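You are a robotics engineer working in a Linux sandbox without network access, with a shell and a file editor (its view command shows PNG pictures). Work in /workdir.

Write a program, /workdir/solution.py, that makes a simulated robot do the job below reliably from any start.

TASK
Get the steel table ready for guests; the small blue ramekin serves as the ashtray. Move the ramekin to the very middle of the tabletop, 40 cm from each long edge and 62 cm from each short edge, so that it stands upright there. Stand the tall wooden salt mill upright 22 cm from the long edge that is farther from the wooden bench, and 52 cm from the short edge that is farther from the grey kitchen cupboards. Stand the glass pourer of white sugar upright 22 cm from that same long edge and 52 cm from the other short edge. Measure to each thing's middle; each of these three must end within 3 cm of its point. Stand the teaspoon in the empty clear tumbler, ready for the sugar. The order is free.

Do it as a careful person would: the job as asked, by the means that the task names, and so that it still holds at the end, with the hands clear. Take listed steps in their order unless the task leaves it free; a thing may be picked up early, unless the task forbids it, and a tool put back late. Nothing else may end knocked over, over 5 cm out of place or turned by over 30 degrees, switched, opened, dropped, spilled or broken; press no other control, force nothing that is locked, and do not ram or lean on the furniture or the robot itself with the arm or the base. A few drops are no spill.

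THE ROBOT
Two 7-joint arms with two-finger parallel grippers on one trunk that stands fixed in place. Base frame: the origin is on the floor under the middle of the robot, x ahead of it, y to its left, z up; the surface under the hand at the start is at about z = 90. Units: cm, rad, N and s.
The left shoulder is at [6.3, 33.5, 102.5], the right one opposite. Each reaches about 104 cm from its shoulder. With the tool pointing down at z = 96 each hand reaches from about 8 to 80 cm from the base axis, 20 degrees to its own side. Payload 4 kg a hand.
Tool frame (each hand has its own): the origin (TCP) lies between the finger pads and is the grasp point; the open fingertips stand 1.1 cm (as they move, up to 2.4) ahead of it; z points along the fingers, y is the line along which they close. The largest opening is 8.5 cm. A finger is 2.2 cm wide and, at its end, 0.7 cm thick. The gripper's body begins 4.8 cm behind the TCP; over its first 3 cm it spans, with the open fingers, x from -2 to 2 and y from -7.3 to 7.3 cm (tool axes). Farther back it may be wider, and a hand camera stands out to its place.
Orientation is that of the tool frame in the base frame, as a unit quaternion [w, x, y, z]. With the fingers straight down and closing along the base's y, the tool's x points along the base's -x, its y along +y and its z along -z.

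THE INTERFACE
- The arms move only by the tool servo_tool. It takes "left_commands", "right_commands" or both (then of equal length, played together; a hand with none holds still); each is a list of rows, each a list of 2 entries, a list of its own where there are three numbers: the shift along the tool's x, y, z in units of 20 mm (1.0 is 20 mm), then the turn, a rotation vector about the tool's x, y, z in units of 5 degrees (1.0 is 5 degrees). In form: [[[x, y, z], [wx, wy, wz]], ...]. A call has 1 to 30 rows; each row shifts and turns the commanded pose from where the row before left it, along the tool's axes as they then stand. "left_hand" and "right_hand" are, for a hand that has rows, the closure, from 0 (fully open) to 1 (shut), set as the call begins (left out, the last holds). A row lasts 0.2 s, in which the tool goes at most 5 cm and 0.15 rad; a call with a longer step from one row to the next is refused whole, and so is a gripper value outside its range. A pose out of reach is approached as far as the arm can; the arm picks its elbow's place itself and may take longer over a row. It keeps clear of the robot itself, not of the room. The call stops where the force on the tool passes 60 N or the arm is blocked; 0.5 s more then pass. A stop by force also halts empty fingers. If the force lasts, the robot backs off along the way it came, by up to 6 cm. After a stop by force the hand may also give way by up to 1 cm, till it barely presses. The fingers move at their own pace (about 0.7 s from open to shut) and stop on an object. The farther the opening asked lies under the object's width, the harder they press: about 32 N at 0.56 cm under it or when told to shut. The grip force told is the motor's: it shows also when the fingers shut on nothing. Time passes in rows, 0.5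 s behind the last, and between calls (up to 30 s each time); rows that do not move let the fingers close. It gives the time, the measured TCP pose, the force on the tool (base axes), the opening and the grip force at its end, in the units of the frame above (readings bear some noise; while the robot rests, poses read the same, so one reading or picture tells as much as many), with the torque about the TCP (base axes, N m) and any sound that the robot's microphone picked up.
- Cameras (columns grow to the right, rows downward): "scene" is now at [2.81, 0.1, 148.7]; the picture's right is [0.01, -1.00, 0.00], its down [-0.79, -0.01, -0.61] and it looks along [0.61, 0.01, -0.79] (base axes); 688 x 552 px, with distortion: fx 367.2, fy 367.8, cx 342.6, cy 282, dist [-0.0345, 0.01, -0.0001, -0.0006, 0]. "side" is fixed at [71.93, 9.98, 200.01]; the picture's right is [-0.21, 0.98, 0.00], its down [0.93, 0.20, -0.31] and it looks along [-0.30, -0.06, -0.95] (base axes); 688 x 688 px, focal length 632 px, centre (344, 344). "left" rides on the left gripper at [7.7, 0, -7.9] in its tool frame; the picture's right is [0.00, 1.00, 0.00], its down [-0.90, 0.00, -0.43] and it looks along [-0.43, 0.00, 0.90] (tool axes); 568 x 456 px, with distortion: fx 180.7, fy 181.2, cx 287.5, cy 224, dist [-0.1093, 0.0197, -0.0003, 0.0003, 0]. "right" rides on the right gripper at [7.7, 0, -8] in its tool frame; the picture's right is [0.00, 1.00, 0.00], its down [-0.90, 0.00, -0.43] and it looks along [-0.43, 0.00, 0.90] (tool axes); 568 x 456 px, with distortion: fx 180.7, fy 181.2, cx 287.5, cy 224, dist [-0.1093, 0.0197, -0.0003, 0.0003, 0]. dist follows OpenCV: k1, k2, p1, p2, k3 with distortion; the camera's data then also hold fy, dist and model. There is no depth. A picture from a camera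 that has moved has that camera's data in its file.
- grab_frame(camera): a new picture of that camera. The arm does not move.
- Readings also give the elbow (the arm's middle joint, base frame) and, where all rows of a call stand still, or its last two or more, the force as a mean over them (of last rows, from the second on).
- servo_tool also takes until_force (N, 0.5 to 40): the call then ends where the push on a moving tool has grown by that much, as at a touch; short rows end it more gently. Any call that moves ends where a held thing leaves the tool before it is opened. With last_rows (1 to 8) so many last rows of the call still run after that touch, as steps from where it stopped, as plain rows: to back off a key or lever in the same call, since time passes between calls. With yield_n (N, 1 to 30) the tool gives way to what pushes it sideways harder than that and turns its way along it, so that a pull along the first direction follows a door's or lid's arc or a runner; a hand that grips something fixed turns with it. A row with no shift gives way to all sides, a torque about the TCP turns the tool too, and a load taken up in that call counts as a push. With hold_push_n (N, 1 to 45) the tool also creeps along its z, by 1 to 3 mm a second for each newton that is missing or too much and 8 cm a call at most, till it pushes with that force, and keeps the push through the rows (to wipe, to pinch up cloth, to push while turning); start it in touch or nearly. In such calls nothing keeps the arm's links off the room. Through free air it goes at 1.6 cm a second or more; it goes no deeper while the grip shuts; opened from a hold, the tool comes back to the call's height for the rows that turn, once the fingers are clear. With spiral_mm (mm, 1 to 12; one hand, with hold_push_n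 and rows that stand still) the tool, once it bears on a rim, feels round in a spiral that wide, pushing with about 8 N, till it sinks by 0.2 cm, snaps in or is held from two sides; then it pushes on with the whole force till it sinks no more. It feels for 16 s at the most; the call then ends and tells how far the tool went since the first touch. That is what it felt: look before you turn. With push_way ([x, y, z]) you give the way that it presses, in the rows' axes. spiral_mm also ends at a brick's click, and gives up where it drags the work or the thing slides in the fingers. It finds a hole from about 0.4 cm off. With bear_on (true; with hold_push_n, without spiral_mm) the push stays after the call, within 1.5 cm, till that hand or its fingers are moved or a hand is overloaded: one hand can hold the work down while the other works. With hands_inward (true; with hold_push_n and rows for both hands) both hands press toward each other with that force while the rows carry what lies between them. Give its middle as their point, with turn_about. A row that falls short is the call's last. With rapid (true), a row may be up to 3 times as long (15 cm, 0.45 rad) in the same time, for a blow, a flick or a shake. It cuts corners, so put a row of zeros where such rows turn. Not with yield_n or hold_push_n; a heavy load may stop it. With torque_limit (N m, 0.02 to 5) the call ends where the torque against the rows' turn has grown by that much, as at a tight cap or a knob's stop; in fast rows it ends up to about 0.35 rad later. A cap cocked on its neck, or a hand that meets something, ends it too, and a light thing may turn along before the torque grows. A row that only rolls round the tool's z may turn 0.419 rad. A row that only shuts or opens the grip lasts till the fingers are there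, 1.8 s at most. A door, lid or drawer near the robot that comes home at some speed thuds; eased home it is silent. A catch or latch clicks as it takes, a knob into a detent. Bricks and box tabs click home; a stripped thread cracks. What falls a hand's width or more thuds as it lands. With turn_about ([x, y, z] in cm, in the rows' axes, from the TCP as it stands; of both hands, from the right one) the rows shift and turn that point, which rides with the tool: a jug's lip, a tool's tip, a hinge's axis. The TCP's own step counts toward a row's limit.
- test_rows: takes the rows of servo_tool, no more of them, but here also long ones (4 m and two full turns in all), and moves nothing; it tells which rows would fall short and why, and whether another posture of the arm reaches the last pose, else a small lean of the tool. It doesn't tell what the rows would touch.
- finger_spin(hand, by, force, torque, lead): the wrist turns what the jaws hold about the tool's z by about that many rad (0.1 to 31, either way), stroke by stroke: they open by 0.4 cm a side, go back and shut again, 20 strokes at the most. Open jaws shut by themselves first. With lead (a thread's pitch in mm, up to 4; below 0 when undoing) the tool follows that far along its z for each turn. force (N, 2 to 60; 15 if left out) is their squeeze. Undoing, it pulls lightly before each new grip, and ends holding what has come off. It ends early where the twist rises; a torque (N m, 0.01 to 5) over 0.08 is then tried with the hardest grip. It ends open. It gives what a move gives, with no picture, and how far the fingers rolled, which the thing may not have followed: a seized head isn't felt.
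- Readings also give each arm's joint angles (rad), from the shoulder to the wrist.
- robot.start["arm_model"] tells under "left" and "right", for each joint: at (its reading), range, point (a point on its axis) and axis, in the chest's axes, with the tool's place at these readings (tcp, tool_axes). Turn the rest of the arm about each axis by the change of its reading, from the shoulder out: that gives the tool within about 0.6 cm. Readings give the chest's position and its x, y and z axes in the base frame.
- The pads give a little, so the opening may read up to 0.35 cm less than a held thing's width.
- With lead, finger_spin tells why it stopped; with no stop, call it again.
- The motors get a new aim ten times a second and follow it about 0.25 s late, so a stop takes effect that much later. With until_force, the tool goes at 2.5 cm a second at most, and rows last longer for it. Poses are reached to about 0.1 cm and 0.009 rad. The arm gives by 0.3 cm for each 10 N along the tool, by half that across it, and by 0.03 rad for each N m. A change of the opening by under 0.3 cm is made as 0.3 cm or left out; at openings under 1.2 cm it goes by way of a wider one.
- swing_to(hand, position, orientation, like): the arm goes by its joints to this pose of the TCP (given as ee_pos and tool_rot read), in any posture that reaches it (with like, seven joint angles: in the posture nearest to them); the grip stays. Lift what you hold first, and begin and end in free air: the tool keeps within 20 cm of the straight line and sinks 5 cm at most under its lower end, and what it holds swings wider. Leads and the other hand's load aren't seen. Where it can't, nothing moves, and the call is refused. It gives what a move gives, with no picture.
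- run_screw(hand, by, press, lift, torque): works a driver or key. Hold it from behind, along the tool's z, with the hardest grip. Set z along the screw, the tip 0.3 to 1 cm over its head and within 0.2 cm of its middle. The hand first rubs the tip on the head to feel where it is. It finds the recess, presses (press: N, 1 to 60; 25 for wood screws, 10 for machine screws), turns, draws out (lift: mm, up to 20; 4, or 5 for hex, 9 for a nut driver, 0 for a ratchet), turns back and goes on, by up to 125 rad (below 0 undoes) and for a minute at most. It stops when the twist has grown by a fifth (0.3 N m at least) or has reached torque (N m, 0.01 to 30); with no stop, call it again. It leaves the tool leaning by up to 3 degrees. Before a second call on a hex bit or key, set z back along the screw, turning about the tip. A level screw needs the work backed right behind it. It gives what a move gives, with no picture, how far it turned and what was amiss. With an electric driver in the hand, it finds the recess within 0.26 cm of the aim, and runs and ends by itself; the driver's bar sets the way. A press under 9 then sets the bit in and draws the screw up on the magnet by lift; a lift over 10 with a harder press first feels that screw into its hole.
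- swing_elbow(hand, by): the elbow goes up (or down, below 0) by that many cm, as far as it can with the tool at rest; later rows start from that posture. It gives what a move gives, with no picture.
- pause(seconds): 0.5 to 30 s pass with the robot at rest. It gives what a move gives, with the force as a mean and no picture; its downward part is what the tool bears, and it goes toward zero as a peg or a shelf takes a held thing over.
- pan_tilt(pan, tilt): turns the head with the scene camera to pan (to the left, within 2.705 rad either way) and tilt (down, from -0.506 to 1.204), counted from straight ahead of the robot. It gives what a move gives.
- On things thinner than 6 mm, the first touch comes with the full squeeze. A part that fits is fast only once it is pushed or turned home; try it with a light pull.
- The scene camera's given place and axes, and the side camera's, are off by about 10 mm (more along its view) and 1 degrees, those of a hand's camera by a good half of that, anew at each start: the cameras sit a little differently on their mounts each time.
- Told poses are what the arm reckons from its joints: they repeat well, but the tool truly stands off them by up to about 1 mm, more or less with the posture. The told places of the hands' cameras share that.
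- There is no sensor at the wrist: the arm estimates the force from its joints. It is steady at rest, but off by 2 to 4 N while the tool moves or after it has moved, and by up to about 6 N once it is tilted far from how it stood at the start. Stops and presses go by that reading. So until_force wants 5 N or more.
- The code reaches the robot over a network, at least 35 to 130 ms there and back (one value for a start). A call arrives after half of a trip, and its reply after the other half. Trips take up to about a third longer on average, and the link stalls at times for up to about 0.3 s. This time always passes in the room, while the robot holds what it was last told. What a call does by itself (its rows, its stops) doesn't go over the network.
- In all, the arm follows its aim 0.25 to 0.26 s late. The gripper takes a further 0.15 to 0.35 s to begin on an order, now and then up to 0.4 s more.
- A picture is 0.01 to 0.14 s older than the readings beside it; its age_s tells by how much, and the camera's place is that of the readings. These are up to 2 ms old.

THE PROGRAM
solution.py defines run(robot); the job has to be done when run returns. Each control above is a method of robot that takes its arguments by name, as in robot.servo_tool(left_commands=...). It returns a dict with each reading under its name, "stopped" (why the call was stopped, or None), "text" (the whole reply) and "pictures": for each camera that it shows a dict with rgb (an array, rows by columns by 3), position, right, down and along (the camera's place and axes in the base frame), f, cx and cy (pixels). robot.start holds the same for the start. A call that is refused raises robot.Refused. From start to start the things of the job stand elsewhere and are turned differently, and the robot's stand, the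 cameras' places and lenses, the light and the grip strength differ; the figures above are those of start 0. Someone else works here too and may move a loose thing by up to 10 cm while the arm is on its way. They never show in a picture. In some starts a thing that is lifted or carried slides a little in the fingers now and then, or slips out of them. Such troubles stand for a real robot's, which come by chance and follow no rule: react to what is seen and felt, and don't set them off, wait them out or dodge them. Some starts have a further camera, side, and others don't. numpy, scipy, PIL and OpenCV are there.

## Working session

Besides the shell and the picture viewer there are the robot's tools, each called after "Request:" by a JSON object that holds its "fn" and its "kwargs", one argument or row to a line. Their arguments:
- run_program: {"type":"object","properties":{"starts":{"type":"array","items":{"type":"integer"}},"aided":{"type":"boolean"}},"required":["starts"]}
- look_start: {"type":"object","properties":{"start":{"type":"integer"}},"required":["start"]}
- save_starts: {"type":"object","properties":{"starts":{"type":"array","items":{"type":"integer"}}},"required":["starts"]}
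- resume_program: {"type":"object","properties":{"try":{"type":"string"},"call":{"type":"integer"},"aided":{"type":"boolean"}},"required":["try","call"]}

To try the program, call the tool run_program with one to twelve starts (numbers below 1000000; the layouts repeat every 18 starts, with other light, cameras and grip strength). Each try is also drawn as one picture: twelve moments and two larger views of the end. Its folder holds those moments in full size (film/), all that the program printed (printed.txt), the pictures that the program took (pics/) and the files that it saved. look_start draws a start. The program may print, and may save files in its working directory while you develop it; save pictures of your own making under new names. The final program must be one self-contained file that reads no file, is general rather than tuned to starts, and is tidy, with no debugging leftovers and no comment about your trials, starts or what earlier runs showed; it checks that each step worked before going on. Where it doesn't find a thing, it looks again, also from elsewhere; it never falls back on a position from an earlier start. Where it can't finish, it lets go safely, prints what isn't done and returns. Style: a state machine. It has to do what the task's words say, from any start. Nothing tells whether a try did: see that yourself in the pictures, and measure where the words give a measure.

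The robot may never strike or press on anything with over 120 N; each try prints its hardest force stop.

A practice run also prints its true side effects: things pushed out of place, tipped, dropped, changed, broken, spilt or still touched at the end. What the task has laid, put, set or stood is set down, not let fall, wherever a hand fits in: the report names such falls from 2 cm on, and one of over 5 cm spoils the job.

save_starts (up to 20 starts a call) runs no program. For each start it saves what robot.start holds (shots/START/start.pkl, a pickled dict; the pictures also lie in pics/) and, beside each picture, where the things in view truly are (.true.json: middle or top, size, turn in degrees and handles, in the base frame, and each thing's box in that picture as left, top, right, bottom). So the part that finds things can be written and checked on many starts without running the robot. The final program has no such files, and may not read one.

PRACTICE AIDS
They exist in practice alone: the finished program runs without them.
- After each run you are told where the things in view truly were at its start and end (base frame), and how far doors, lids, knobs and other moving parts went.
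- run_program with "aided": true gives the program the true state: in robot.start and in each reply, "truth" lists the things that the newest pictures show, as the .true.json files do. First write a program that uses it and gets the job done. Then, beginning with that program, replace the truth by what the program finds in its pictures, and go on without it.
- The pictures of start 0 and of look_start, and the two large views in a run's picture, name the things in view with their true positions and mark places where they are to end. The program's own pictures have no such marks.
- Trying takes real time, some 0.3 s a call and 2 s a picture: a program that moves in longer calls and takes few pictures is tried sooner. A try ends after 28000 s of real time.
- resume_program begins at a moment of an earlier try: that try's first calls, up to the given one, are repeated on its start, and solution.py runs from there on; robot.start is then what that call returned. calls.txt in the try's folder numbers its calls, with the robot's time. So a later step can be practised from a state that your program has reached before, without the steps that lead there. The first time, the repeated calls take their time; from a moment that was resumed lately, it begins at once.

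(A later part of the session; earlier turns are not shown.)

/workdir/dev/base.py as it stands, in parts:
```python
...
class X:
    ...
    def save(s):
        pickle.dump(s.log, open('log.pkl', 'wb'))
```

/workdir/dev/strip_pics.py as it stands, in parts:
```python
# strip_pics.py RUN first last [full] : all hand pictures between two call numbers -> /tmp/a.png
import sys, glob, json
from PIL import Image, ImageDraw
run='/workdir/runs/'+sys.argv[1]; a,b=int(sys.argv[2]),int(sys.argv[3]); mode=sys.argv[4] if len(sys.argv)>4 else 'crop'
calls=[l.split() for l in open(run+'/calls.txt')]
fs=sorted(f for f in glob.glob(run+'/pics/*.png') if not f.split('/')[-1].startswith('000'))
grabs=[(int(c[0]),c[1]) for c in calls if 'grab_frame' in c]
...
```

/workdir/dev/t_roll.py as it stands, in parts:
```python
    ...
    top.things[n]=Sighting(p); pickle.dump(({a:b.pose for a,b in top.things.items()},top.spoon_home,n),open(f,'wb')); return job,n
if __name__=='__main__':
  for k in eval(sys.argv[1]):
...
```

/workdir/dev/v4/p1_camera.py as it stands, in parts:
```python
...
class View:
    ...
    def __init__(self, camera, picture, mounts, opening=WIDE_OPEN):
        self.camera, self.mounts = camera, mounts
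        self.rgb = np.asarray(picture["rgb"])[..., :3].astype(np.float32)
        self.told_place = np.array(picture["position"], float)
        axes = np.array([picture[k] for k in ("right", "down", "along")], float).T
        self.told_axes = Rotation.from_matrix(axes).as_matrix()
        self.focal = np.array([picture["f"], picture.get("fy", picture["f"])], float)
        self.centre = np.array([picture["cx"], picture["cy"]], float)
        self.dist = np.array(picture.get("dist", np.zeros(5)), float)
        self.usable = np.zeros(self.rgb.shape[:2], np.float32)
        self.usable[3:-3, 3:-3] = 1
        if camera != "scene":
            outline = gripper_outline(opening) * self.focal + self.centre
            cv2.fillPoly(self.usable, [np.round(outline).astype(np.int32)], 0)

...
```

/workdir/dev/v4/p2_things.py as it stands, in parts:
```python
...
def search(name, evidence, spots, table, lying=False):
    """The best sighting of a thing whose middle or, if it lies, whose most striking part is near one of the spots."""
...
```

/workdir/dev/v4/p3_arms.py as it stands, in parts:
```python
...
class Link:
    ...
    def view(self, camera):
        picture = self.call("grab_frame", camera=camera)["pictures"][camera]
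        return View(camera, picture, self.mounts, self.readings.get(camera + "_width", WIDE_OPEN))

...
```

Request:
{"fn": "run_program", "kwargs": {
  "starts": [132,133,134,135,136,137,138,139,140,141,142,143]
}}

```text
start 132: the program ran to its end; ended at 442 s after 259 calls; force stops 0; side effects: none; picture: runs/025_start132/film.png
truly, at the start (base frame, cm): ramekin middle [35.8, 22.6, 92.3], turned 101.0 degrees; steel table top [70.0, 0.0, 90.0], turned -90.0 degrees; salt mill middle [36.0, -31.7, 99.0], turned 42.0 degrees; sugar pourer middle [49.6, 20.0, 96.7], turned -178.0 degrees; teaspoon middle [35.8, 7.6, 90.7], turned -51.0 degrees; tumbler middle [56.7, -41.6, 94.6], turned -14.0 degrees; basil sprig middle [61.2, 36.3, 99.7], turned -111.0 degrees; basil sprig middle [57.0, 42.6, 98.9], turned -85.0 degrees
truly, at the end (base frame, cm): ramekin middle [70.3, 1.0, 92.3], turned 103.0 degrees; steel table top [70.0, 0.0, 90.0], turned -90.0 degrees; salt mill middle [52.3, 10.4, 99.0], turned 42.0 degrees; sugar pourer middle [52.1, -9.7, 96.7], turned -178.0 degrees; teaspoon middle [57.2, -40.2, 96.6], turned -108.0 degrees; tumbler middle [56.7, -41.6, 94.6], turned -14.0 degrees; basil sprig middle [60.3, 45.4, 99.9], turned -103.0 degrees; basil sprig middle [57.0, 42.6, 98.9], turned -85.0 degrees
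truly, parts that move: kitchen scale tare button slides from 0 (shut) to 2 (open) mm: -0 at the start, -0 to -0 on the way, -0 at the end
The teaspoon slipped out of the fingers.
The teaspoon slipped out of the fingers.
The table is ready.

start 133: the program ran to its end; ended at 30 s after 21 calls; force stops 0; side effects: none; picture: runs/025_start133/film.png
truly, at the start (base frame, cm): ramekin middle [46.0, 7.8, 92.3], turned 9.0 degrees; steel table top [65.0, -5.0, 90.0], turned -90.0 degrees; salt mill middle [43.9, -22.5, 99.0], turned -48.0 degrees; sugar pourer middle [35.4, 30.0, 96.7], turned 107.0 degrees; teaspoon middle [41.2, -3.6, 90.7], turned 0.0 degrees; tumbler middle [29.8, -33.6, 94.6], turned 167.0 degrees; basil sprig middle [56.2, 31.3, 99.7], turned -111.0 degrees; basil sprig middle [52.0, 37.6, 98.9], turned -85.0 degrees; serving spoon middle [68.1, 19.9, 95.5], turned -87.0 degrees; basil sprig middle [62.7, 34.4, 98.6], turned -92.0 degrees; flour bowl middle [68.5, 15.4, 94.0], turned -90.0 degrees; basil sprig middle [55.3, 40.4, 99.9], turned -103.0 degrees
truly, at the end (base frame, cm): ramekin middle [46.0, 7.8, 92.3], turned 9.0 degrees; steel table top [65.0, -5.0, 90.0], turned -90.0 degrees; salt mill middle [43.9, -22.5, 99.0], turned -48.0 degrees; sugar pourer middle [35.4, 30.0, 96.7], turned 107.0 degrees; teaspoon middle [41.2, -3.6, 90.7], turned 0.0 degrees; tumbler middle [29.8, -33.6, 94.6], turned 167.0 degrees; basil sprig middle [55.3, 40.4, 99.9], turned -103.0 degrees; basil sprig middle [52.0, 37.6, 98.9], turned -85.0 degrees
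The tabletop's edges were not found.
Not done: teaspoon, ramekin, salt mill, sugar pourer

start 134: the program ran to its end; ended at 280 s after 182 calls; force stops 0; side effects: none; picture: runs/025_start134/film.png
truly, at the start (base frame, cm): ramekin middle [41.5, 24.6, 92.3], turned 129.0 degrees; steel table top [65.0, 5.0, 90.0], turned -90.0 degrees; salt mill middle [30.0, -20.7, 99.0], turned 74.0 degrees; sugar pourer middle [32.9, 37.9, 96.7], turned 141.0 degrees; teaspoon middle [48.5, 6.4, 90.7], turned -1.0 degrees; tumbler middle [34.0, -31.2, 94.6], turned -168.0 degrees; basil sprig middle [56.2, 41.3, 99.7], turned -111.0 degrees; basil sprig middle [52.0, 47.6, 98.9], turned -85.0 degrees; basil sprig middle [62.7, 44.4, 98.6], turned -92.0 degrees; basil sprig middle [55.3, 50.4, 99.9], turned -103.0 degrees; serving spoon middle [68.1, 29.9, 95.5], turned -87.0 degrees; flour bowl middle [68.5, 25.4, 94.0], turned -90.0 degrees
truly, at the end (base frame, cm): ramekin middle [65.2, 5.1, 92.3], turned 115.0 degrees; steel table top [65.0, 5.0, 90.0], turned -90.0 degrees; salt mill middle [47.2, 14.9, 99.0], turned 74.0 degrees; sugar pourer middle [47.1, -5.1, 96.7], turned 145.0 degrees; teaspoon middle [34.7, -30.1, 96.7], turned -107.0 degrees; tumbler middle [34.0, -31.2, 94.6], turned -168.0 degrees; basil sprig middle [55.3, 50.4, 99.9], turned -103.0 degrees; basil sprig middle [52.0, 47.6, 98.9], turned -85.0 degrees; basil sprig middle [56.2, 41.3, 99.7], turned -111.0 degrees; basil sprig middle [62.3, 49.3, 99.5], turned -92.0 degrees
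truly, parts that move: kitchen scale tare button slides from 0 (shut) to 2 (open) mm: -0 at the start, -0 to -0 on the way, -0 at the end
The table is ready.

start 135: the program ran to its end; ended at 232 s after 173 calls; force stops 0; side effects: none; picture: runs/025_start135/film.png
truly, at the start (base frame, cm): ramekin middle [39.6, 18.1, 92.3], turned -26.0 degrees; steel table top [70.0, -5.0, 90.0], turned -90.0 degrees; salt mill middle [53.5, -14.7, 99.0], turned -67.0 degrees; sugar pourer middle [41.7, 32.1, 96.7], turned -177.0 degrees; teaspoon middle [35.2, -1.3, 90.7], turned 38.0 degrees; tumbler middle [40.7, -44.4, 94.6], turned -75.0 degrees; basil sprig middle [61.2, 31.3, 99.7], turned -111.0 degrees; basil sprig middle [57.0, 37.6, 98.9], turned -85.0 degrees; basil sprig middle [60.3, 40.4, 99.9], turned -103.0 degrees; basil sprig middle [67.7, 34.4, 98.6], turned -92.0 degrees; wide glass middle [62.5, 36.6, 95.0], turned -90.0 degrees; serving spoon middle [73.1, 19.9, 95.5], turned -87.0 degrees
truly, at the end (base frame, cm): ramekin middle [70.3, -4.3, 92.3], turned -53.0 degrees; steel table top [70.0, -5.0, 90.0], turned -90.0 degrees; salt mill middle [52.3, 5.2, 99.0], turned -68.0 degrees; sugar pourer middle [52.3, -14.7, 96.7], turned -178.0 degrees; teaspoon middle [40.6, -45.7, 96.8], turned 71.0 degrees; tumbler middle [40.7, -44.4, 94.6], turned -75.0 degrees; basil sprig middle [60.3, 40.4, 99.9], turned -103.0 degrees; basil sprig middle [57.0, 37.6, 98.9], turned -85.0 degrees
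truly, parts that move: kitchen scale tare button slides from 0 (shut) to 2 (open) mm: -0 at the start, -0 to -0 on the way, -0 at the end
The table is ready.

start 136: the program ran to its end; ended at 290 s after 201 calls; force stops 0; side effects: none; picture: runs/025_start136/film.png
truly, at the start (base frame, cm): ramekin middle [50.7, 17.9, 92.3], turned -146.0 degrees; steel table top [70.0, 0.0, 90.0], turned -90.0 degrees; salt mill middle [33.1, -8.6, 99.0], turned -158.0 degrees; sugar pourer middle [46.3, 39.1, 96.7], turned 161.0 degrees; teaspoon middle [47.7, 0.4, 90.7], turned 159.0 degrees; tumbler middle [52.1, -45.9, 94.6], turned 19.0 degrees; basil sprig middle [61.2, 36.3, 99.7], turned -111.0 degrees; basil sprig middle [57.0, 42.6, 98.9], turned -85.0 degrees; basil sprig middle [60.3, 45.4, 99.9], turned -103.0 degrees
truly, at the end (base frame, cm): ramekin middle [70.5, 0.6, 92.3], turned -137.0 degrees; steel table top [70.0, 0.0, 90.0], turned -90.0 degrees; salt mill middle [52.1, 10.2, 99.0], turned -158.0 degrees; sugar pourer middle [52.4, -9.8, 96.7], turned 161.0 degrees; teaspoon middle [60.2, -42.2, 90.7], turned 117.0 degrees; tumbler middle [51.4, -46.4, 94.6], turned 21.0 degrees; basil sprig middle [60.3, 45.4, 99.9], turned -103.0 degrees; basil sprig middle [57.0, 42.6, 98.9], turned -85.0 degrees
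truly, parts that move: kitchen scale tare button slides from 0 (shut) to 2 (open) mm: -0 at the start, -0 to -0 on the way, -0 at the end
The teaspoon slipped out of the fingers.
The teaspoon slipped out of the fingers.
Not done: teaspoon

start 137: the program ran to its end; ended at 346 s after 217 calls; force stops 0; side effects: none; picture: runs/025_start137/film.png
truly, at the start (base frame, cm): ramekin middle [37.9, 11.3, 92.3], turned 113.0 degrees; steel table top [65.0, -5.0, 90.0], turned -90.0 degrees; salt mill middle [37.9, -17.2, 99.0], turned 9.0 degrees; sugar pourer middle [32.6, 26.8, 96.7], turned -89.0 degrees; teaspoon middle [27.2, -3.7, 90.7], turned 94.0 degrees; tumbler middle [35.4, -44.4, 94.6], turned -109.0 degrees; basil sprig middle [56.2, 31.3, 99.7], turned -111.0 degrees; basil sprig middle [52.0, 37.6, 98.9], turned -85.0 degrees; flour bowl middle [68.5, 15.4, 94.0], turned -90.0 degrees; serving spoon middle [68.1, 19.9, 95.5], turned -87.0 degrees; dough ball middle [70.0, -23.0, 91.7]; basil sprig middle [62.7, 34.4, 98.6], turned -92.0 degrees; dough ball middle [69.3, -36.3, 91.8]; basil sprig middle [55.3, 40.4, 99.9], turned -103.0 degrees; wide glass middle [57.5, 36.6, 95.0], turned -90.0 degrees
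truly, at the end (base frame, cm): ramekin middle [65.6, -4.1, 92.3], turned 176.0 degrees; steel table top [65.0, -5.0, 90.0], turned -90.0 degrees; salt mill middle [47.1, 5.1, 99.0], turned 10.0 degrees; sugar pourer middle [47.3, -14.5, 96.7], turned -89.0 degrees; teaspoon middle [35.1, -46.0, 96.8], turned 86.0 degrees; tumbler middle [35.6, -44.8, 94.6], turned -104.0 degrees; basil sprig middle [55.3, 40.4, 99.9], turned -103.0 degrees; basil sprig middle [52.0, 37.6, 98.9], turned -85.0 degrees
truly, parts that move: kitchen scale tare button slides from 0 (shut) to 2 (open) mm: -0 at the start, -0 to -0 on the way, -0 at the end
The teaspoon slipped out of the fingers.
The table is ready.

start 138: the program ran to its end; ended at 375 s after 245 calls; force stops 0; side effects: none; picture: runs/025_start138/film.png
truly, at the start (base frame, cm): ramekin middle [37.2, 30.6, 92.3], turned -165.0 degrees; steel table top [70.0, 0.0, 90.0], turned -90.0 degrees; salt mill middle [43.8, -4.2, 99.0], turned 101.0 degrees; sugar pourer middle [48.7, 20.9, 96.7], turned -92.0 degrees; teaspoon middle [35.6, 8.8, 90.7], turned 166.0 degrees; tumbler middle [46.9, -41.9, 94.6], turned 167.0 degrees; basil sprig middle [61.2, 36.3, 99.7], turned -111.0 degrees; basil sprig middle [57.0, 42.6, 98.9], turned -85.0 degrees; basil sprig middle [60.3, 45.4, 99.9], turned -103.0 degrees; basil sprig middle [67.7, 39.4, 98.6], turned -92.0 degrees
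truly, at the end (base frame, cm): ramekin middle [70.4, 0.7, 92.3], turned -157.0 degrees; steel table top [70.0, 0.0, 90.0], turned -90.0 degrees; salt mill middle [52.2, 10.1, 99.0], turned 102.0 degrees; sugar pourer middle [52.2, -9.7, 96.7], turned -86.0 degrees; teaspoon middle [47.8, -42.8, 96.7], turned 124.0 degrees; tumbler middle [46.9, -41.9, 94.6], turned 167.0 degrees; basil sprig middle [60.3, 45.4, 99.9], turned -103.0 degrees; basil sprig middle [57.0, 42.6, 98.9], turned -85.0 degrees
truly, parts that move: kitchen scale tare button slides from 0 (shut) to 2 (open) mm: -0 at the start, -0 to -0 on the way, -0 at the end
The teaspoon slipped out of the fingers.
The table is ready.

start 139: the program ran to its end; ended at 264 s after 180 calls; force stops 0; side effects: none; picture: runs/025_start139/film.png
truly, at the start (base frame, cm): ramekin middle [39.8, 18.1, 92.3], turned -142.0 degrees; steel table top [70.0, 5.0, 90.0], turned -90.0 degrees; salt mill middle [37.2, -24.2, 99.0], turned 6.0 degrees; sugar pourer middle [33.1, 34.5, 96.7], turned -172.0 degrees; teaspoon middle [37.1, 1.9, 90.7], turned 47.0 degrees; tumbler middle [47.6, -48.0, 94.6], turned 36.0 degrees; basil sprig middle [61.2, 41.3, 99.7], turned -111.0 degrees; basil sprig middle [57.0, 47.6, 98.9], turned -85.0 degrees
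truly, at the end (base frame, cm): ramekin middle [70.4, 5.6, 92.3], turned -133.0 degrees; steel table top [70.0, 5.0, 90.0], turned -90.0 degrees; salt mill middle [52.0, 15.1, 99.0], turned 6.0 degrees; sugar pourer middle [52.1, -5.0, 96.7], turned -171.0 degrees; teaspoon middle [48.6, -47.0, 96.7], turned -142.0 degrees; tumbler middle [47.6, -47.8, 94.6], turned 37.0 degrees; basil sprig middle [57.0, 47.6, 98.9], turned -85.0 degrees; basil sprig middle [60.3, 50.4, 99.9], turned -103.0 degrees
truly, parts that move: kitchen scale tare button slides from 0 (shut) to 2 (open) mm: -0 at the start, -0 to -0 on the way, -0 at the end
The table is ready.

start 140: the program ran to its end; ended at 380 s after 235 calls; force stops 0; side effects: none; picture: runs/025_start140/film.png
truly, at the start (base frame, cm): ramekin middle [36.3, 25.9, 92.3], turned 140.0 degrees; steel table top [70.0, 0.0, 90.0], turned -90.0 degrees; salt mill middle [51.9, -9.3, 99.0], turned 29.0 degrees; sugar pourer middle [53.0, 22.0, 96.7], turned -105.0 degrees; teaspoon middle [37.2, 8.3, 90.7], turned -142.0 degrees; tumbler middle [52.5, -48.8, 94.6], turned -93.0 degrees; basil sprig middle [61.2, 36.3, 99.7], turned -111.0 degrees; basil sprig middle [57.0, 42.6, 98.9], turned -85.0 degrees; basil sprig middle [60.3, 45.4, 99.9], turned -103.0 degrees; basil sprig middle [67.7, 39.4, 98.6], turned -92.0 degrees
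truly, at the end (base frame, cm): ramekin middle [70.4, 0.6, 92.3], turned 145.0 degrees; steel table top [70.0, 0.0, 90.0], turned -90.0 degrees; salt mill middle [52.0, 10.3, 99.0], turned 33.0 degrees; sugar pourer middle [52.3, -9.8, 96.7], turned -105.0 degrees; teaspoon middle [53.5, -48.0, 96.7], turned -135.0 degrees; tumbler middle [52.5, -48.8, 94.6], turned -93.0 degrees; basil sprig middle [60.3, 45.4, 99.9], turned -103.0 degrees; basil sprig middle [57.0, 42.6, 98.9], turned -85.0 degrees
truly, parts that move: kitchen scale tare button slides from 0 (shut) to 2 (open) mm: -0 at the start, -0 to -0 on the way, -0 at the end
The teaspoon slipped out of the fingers.
The teaspoon slipped out of the fingers.
The table is ready.

start 141: the program ran to its end; ended at 251 s after 173 calls; force stops 0; side effects: none; picture: runs/025_start141/film.png
truly, at the start (base frame, cm): ramekin middle [40.5, 31.6, 92.3], turned -50.0 degrees; steel table top [75.0, -5.0, 90.0], turned -90.0 degrees; salt mill middle [43.8, -38.1, 99.0], turned 22.0 degrees; sugar pourer middle [55.6, 16.0, 96.7], turned 29.0 degrees; teaspoon middle [44.7, 10.4, 90.7], turned 82.0 degrees; tumbler middle [55.9, -37.7, 94.6], turned 47.0 degrees; basil sprig middle [66.2, 31.3, 99.7], turned -111.0 degrees; basil sprig middle [62.0, 37.6, 98.9], turned -85.0 degrees
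truly, at the end (base frame, cm): ramekin middle [75.5, -4.3, 92.3], turned -44.0 degrees; steel table top [75.0, -5.0, 90.0], turned -90.0 degrees; salt mill middle [57.1, 5.3, 99.0], turned 22.0 degrees; sugar pourer middle [57.2, -14.7, 96.7], turned 30.0 degrees; teaspoon middle [56.1, -39.0, 96.7], turned 90.0 degrees; tumbler middle [55.9, -37.7, 94.6], turned 47.0 degrees
truly, parts that move: kitchen scale tare button slides from 0 (shut) to 2 (open) mm: -0 at the start, -0 to -0 on the way, -0 at the end
The table is ready.

start 142: the program ran to its end; ended at 709 s after 453 calls; force stops 0; side effects: none; picture: runs/025_start142/film.png
truly, at the start (base frame, cm): ramekin middle [54.3, 10.6, 92.3], turned 179.0 degrees; steel table top [70.0, 0.0, 90.0], turned -90.0 degrees; salt mill middle [35.5, -33.9, 99.0], turned 177.0 degrees; sugar pourer middle [40.0, 37.3, 96.7], turned -24.0 degrees; teaspoon middle [45.1, -1.2, 90.7], turned 166.0 degrees; tumbler middle [45.8, -32.4, 94.6], turned -156.0 degrees; basil sprig middle [61.2, 36.3, 99.7], turned -111.0 degrees; basil sprig middle [57.0, 42.6, 98.9], turned -85.0 degrees
truly, at the end (base frame, cm): ramekin middle [70.6, 0.4, 92.3], turned -174.0 degrees; steel table top [70.0, 0.0, 90.0], turned -90.0 degrees; salt mill middle [52.1, 10.0, 99.0], turned 180.0 degrees; sugar pourer middle [52.3, -9.9, 96.7], turned -28.0 degrees; teaspoon middle [46.3, -31.1, 96.8], turned -94.0 degrees; tumbler middle [45.9, -32.3, 94.6], turned -158.0 degrees; basil sprig middle [60.3, 45.4, 99.9], turned -103.0 degrees; basil sprig middle [57.0, 42.6, 98.9], turned -85.0 degrees
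truly, parts that move: kitchen scale tare button slides from 0 (shut) to 2 (open) mm: -0 at the start, -0 to -0 on the way, -0 at the end
The teaspoon slipped out of the fingers.
The teaspoon slipped out of the fingers.
The teaspoon slipped out of the fingers.
The teaspoon slipped out of the fingers.
The teaspoon slipped out of the fingers.
The table is ready.

start 143: the program ran to its end; ended at 357 s after 206 calls; force stops 0; side effects: none; picture: runs/025_start143/film.png
truly, at the start (base frame, cm): ramekin middle [42.6, 27.3, 92.3], turned 112.0 degrees; steel table top [75.0, 0.0, 90.0], turned -90.0 degrees; salt mill middle [57.9, -11.3, 99.0], turned -9.0 degrees; sugar pourer middle [59.7, 19.1, 96.7], turned -156.0 degrees; teaspoon middle [44.6, 12.9, 90.7], turned -54.0 degrees; tumbler middle [60.4, -49.3, 94.6], turned -2.0 degrees; basil sprig middle [66.2, 36.3, 99.7], turned -111.0 degrees; basil sprig middle [62.0, 42.6, 98.9], turned -85.0 degrees
truly, at the end (base frame, cm): ramekin middle [75.5, 0.7, 92.3], turned 123.0 degrees; steel table top [75.0, 0.0, 90.0], turned -90.0 degrees; salt mill middle [56.9, 10.2, 99.0], turned -5.0 degrees; sugar pourer middle [57.0, -9.8, 96.7], turned -125.0 degrees; teaspoon middle [61.3, -48.3, 96.8], turned -119.0 degrees; tumbler middle [60.4, -49.3, 94.6], turned -2.0 degrees
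truly, parts that move: kitchen scale tare button slides from 0 (shut) to 2 (open) mm: -0 at the start, -0 to -0 on the way, -0 at the end
The teaspoon slipped out of the fingers.
The table is ready.
```

```bash
cd /workdir
cat > dev/slips.py <<'EOF'
# slips.py RUN... : the last two hand pictures of each spoon carry that ended with shut fingers -> /tmp/a.png
import sys, glob, json, numpy as np
from PIL import Image, ImageDraw
def carries(run):
    run='/workdir/runs/'+run
    calls=[l.split() for l in open(run+'/calls.txt')]
    fs=sorted(f for f in glob.glob(run+'/pics/*.png') if not f.split('/')[-1].startswith('000'))
    it=iter(fs); seq=[(int(c[0]),float(c[1]),c[3][0] if c[3]!='grab_frame' else 'g',next(it) if c[3]=='grab_frame' else None) for c in calls]
    code=''.join('S' if f and 'scene' in f else 'H' if f else ('m' if k=='s' else k) for _,_,k,f in seq)
    import re
    for m in re.finditer(r'HmmmH((?:t*mHS)+)(t*m+)',code):
        pics=[seq[i] for i in range(m.start()+4,m.end(1)) if code[i]=='H']
        yield pics,code[m.end(1):m.end()+1]
def tcp(f):
    j=json.load(open(f.replace('.png','.json'))); r,d,a=(np.array(j[k]) for k in('right','down','along'))
    x=-.9*d-.43*a; z=-.43*d+.9*a
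    return np.array(j['position'])-7.7*x+8*z, np.arctan2(x[1],x[0]), np.arcsin(np.clip(x[2],-1,1))
if __name__=='__main__':
    rows=[]
    for run in sys.argv[1:]:
        for pics,after in carries(run):
            p,yaw,pitch=tcp(pics[-1][3])
            if p[2]>110 and abs(pitch)>.8 and after.startswith('mmmmH'): print(run,'inserted after',len(pics)-1,'legs',round(pics[-1][1]-pics[0][1],1),'s'); continue
            print(run,pics[-1][0],'legs',len(pics)-1,'t',round(pics[-1][1]-pics[0][1],1),[np.round([*tcp(q[3])[0],*tcp(q[3])[1:]],1).tolist() for q in pics[-2:]],after)
            for q in pics[-2:]:
                im=Image.open(q[3]).convert('RGB').crop((137,40,437,330)).resize((233,225))
                ImageDraw.Draw(im).text((2,2),f"{run[9:]} #{q[0]} {np.round(tcp(q[3])[0],1)}",fill=(255,0,0)); rows.append(im)
    W=Image.new('RGB',(1400,225*((len(rows)+5)//6)))
    for k,im in enumerate(rows): W.paste(im,(233*(k%6),225*(k//6)))
    W.save('/tmp/a.png')
EOF
python3 dev/slips.py $(cd runs; ls -d 025_start*)
```

```text
025_start132 42 legs 4 t 8.1 [[40.2, -2.8, 96.8, -1.1, 0.2], [42.2, -6.9, 96.7, -1.2, 0.2]] mmmmmmS
025_start132 130 legs 4 t 8.5 [[35.1, -6.7, 96.6, 1.8, -0.0], [40.3, -14.3, 100.1, 1.7, 0.3]] mmmmmmS
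025_start132 211 legs 6 t 13.9 [[49.9, -29.6, 107.2, 1.6, 0.4], [57.5, -38.7, 112.0, 1.3, 0.7]] mmmmH
025_start134 inserted after 7 legs 18.7 s
025_start135 inserted after 8 legs 18.5 s
025_start136 49 legs 6 t 13.5 [[51.8, -24.1, 106.2, 2.3, 0.2], [52.2, -31.6, 108.1, 2.2, -0.2]] mmmmmmS
025_start136 181 legs 2 t 3.6 [[59.0, -39.1, 94.4, -0.8, -0.2], [60.1, -39.5, 103.4, -0.8, -0.2]] mmmmmmmS
025_start137 65 legs 2 t 3.9 [[27.5, -5.8, 94.4, 1.7, 0.2], [26.2, -5.7, 96.7, 1.5, 0.2]] mmmmmmmS
025_start137 inserted after 8 legs 20.2 s
025_start138 114 legs 4 t 8.5 [[40.8, -5.0, 96.8, 2.6, 0.2], [42.9, -16.3, 96.7, 2.4, 0.2]] mmmmmmmS
025_start138 inserted after 7 legs 16.1 s
025_start139 inserted after 8 legs 22.1 s
025_start140 33 legs 1 t 1.6 [[38.1, 9.1, 92.4, 0.7, 0.0], [38.0, 9.0, 94.3, 0.7, 0.0]] mmmmmmS
025_start140 76 legs 7 t 16.4 [[46.4, -29.6, 106.8, 0.8, 0.7], [48.9, -34.8, 108.2, 0.8, 0.8]] mmmmH
025_start140 inserted after 5 legs 12.7 s
025_start141 inserted after 7 legs 17.1 s
025_start142 42 legs 4 t 7.5 [[47.6, -10.2, 96.7, 2.6, 0.2], [47.2, -17.1, 96.7, 2.3, 0.2]] mmmmmmmS
025_start142 110 legs 2 t 3.1 [[48.9, -13.7, 94.4, 2.5, 0.2], [49.1, -13.6, 96.9, 2.5, 0.2]] mmmmmmS
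025_start142 279 legs 1 t 1.4 [[56.7, -12.5, 92.6, 1.5, 0.2], [56.7, -12.5, 94.4, 1.5, 0.2]] mmmmmmmS
025_start142 315 legs 3 t 5.6 [[53.3, -17.0, 101.2, -1.2, -0.2], [53.2, -17.1, 109.5, -1.2, -0.2]] mmmmmmS
025_start142 348 legs 4 t 6.5 [[56.5, -20.9, 96.8, -1.1, 0.2], [56.4, -20.9, 104.7, -1.1, 0.2]] mmmmmS
025_start142 inserted after 5 legs 11.7 s
025_start143 42 legs 4 t 8.7 [[44.8, 2.2, 96.7, -1.1, 0.0], [45.3, -5.0, 96.6, -1.3, 0.0]] mmmmmmS
025_start143 inserted after 7 legs 19.5 s
```

View /tmp/a.png

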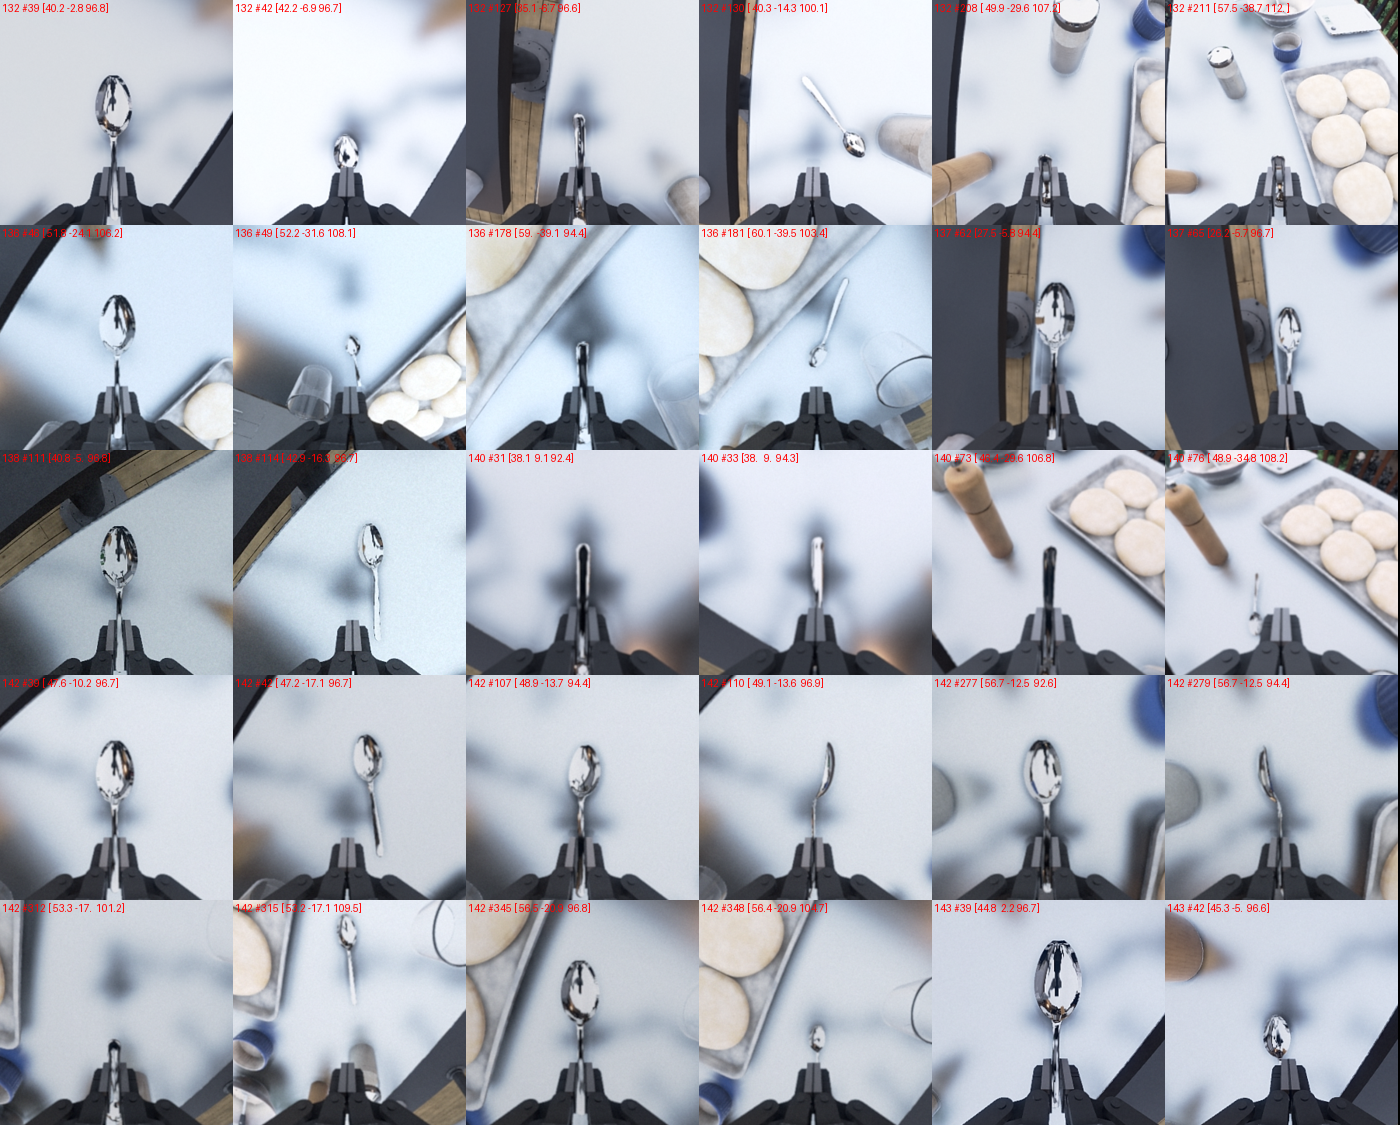

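```bash
cd /workdir; python3 - <<'EOF'
import glob,re
for f in sorted(glob.glob('runs/*/log.txt')):
    if int(f[5:8])<9: continue
    L=open(f).read().split('\n'); name=None; ws=[]
    for i,l in enumerate(L):
        m=re.search(r'PLAN (salt mill|ramekin|sugar pourer|teaspoon)',l)
        if m: name=m.group(1)
        if ' shut ' in l: ws=[]
        if (' shut ' in l or ' leg ' in l): ws.append(l.split(' w ')[-1].strip()); last=l
        if 'State.RISE' in l: print(f[5:17],name[:3],' '.join(ws),'|',last.split('|')[0].split('leg')[-1][:150])
EOF
python3 - <<'EOF'
import glob,re,collections
c=collections.Counter()
for f in sorted(glob.glob('/workdir/runs/*/log.txt')):
    if int(f[14:17])<10: continue
    name=None; ws=[]
    for l in open(f):
        m=re.search(r'PLAN (salt mill|ramekin|sugar pourer|teaspoon)',l)
        if m: name=m.group(1)
        if ' shut ' in l: ws=[]; c[name]+=1
        if (' shut ' in l or ' leg ' in l): ws.append(float(l.split(' w ')[-1]))
        if 'State.INSERT' in l and max(ws)-min(ws)>0.015: print(f[14:26],ws)
print(c)
EOF
cat runs/0{17,18,23,24,25}_*/printed.txt | grep slipped | sort | uniq -c; for r in 017 018; do grep slipped runs/${r}_*/printed.txt; done
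```

```text
009_start48/ tea 0.76 0.76 0.76 0.0 |  stopped in row 6 (right hand): the held thing left the tool; the commanded pose is now the measured one 
009_start48/ tea 0.76 0.76 0.76 0.76 0.0 |  stopped in row 7 (right hand): the held thing left the tool; the commanded pose is now the measured one 
009_start51/ tea 0.76 0.76 0.76 0.0 |  stopped in row 7 (right hand): the held thing left the tool; the commanded pose is now the measured one 
009_start56/ tea 0.77 0.77 0.77 0.77 0.77 0.77 0.0 |  stopped in row 9 (right hand): the held thing left the tool; the commanded pose is now the measured one 
010_start60/ tea 0.76 0.76 0.0 |  stopped in row 6 (right hand): the held thing left the tool; the commanded pose is now the measured one 
010_start65/ sal 4.74 4.74 4.74 0.0 |  stopped in row 9 (left hand): the held thing left the tool; the commanded pose is now the measured one 
010_start71/ tea 0.76 0.76 0.76 0.76 0.76 0.76 0.0 |  stopped in row 10 (right hand): the held thing left the tool; the commanded pose is now the measured one 
015_start72/ sug 5.81 5.81 5.81 0.0 |  stopped in row 7 (right hand): the held thing left the tool; the commanded pose is now the measured one 
015_start72/ sug 5.85 5.85 5.85 1.87 |  stopped in row 6 (right hand): the held thing left the tool; the commanded pose is now the measured one 
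015_start77/ tea 0.75 0.75 0.0 |  stopped in row 4 (right hand): the held thing left the tool; the commanded pose is now the measured one 
015_start79/ tea 0.76 0.76 0.0 |  stopped in row 8 (right hand): the held thing left the tool; the commanded pose is now the measured one 
019_start97/ sug 5.92 5.92 5.92 5.92 5.92 0.0 |  stopped in row 8 (left hand): the held thing left the tool; the commanded pose is now the measured one 
020_start87/ tea 0.75 0.75 0.0 heard: thud |  stopped in row 8 (right hand): the held thing left the tool; the commanded pose is now the measured one 
020_start95/ sal 4.72 4.72 4.72 4.72 4.72 4.72 1.25 |  stopped in row 6 (left hand): the held thing left the tool; the commanded pose is now the measured one 
021_start64/ sal 4.84 4.84 0.0 |  stopped in row 3 (right hand): the held thing left the tool; the commanded pose is now the measured one 
      3 The salt mill slipped out of the fingers.
      1 The sugar pourer slipped out of the fingers.
     28 The teaspoon slipped out of the fingers.
runs/017_start84/printed.txt:The teaspoon slipped out of the fingers.
runs/017_start86/printed.txt:The teaspoon slipped out of the fingers.
runs/017_start86/printed.txt:The teaspoon slipped out of the fingers.
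runs/017_start86/printed.txt:The sugar pourer slipped out of the fingers.
runs/017_start87/printed.txt:The salt mill slipped out of the fingers.
runs/017_start87/printed.txt:The teaspoon slipped out of the fingers.
runs/017_start89/printed.txt:The teaspoon slipped out of the fingers.
runs/018_start107/printed.txt:The teaspoon slipped out of the fingers.Traceback (most recent call last):
  File "<stdin>", line 10, in <module>
ValueError: could not convert string to float: '4.75 right hand out of reach, approached as far as the arm can: row 7 (row 7: joint 1 at its end (1 is at the shoulder); short by 1.0 cm and 0.0 rad)\n'
```

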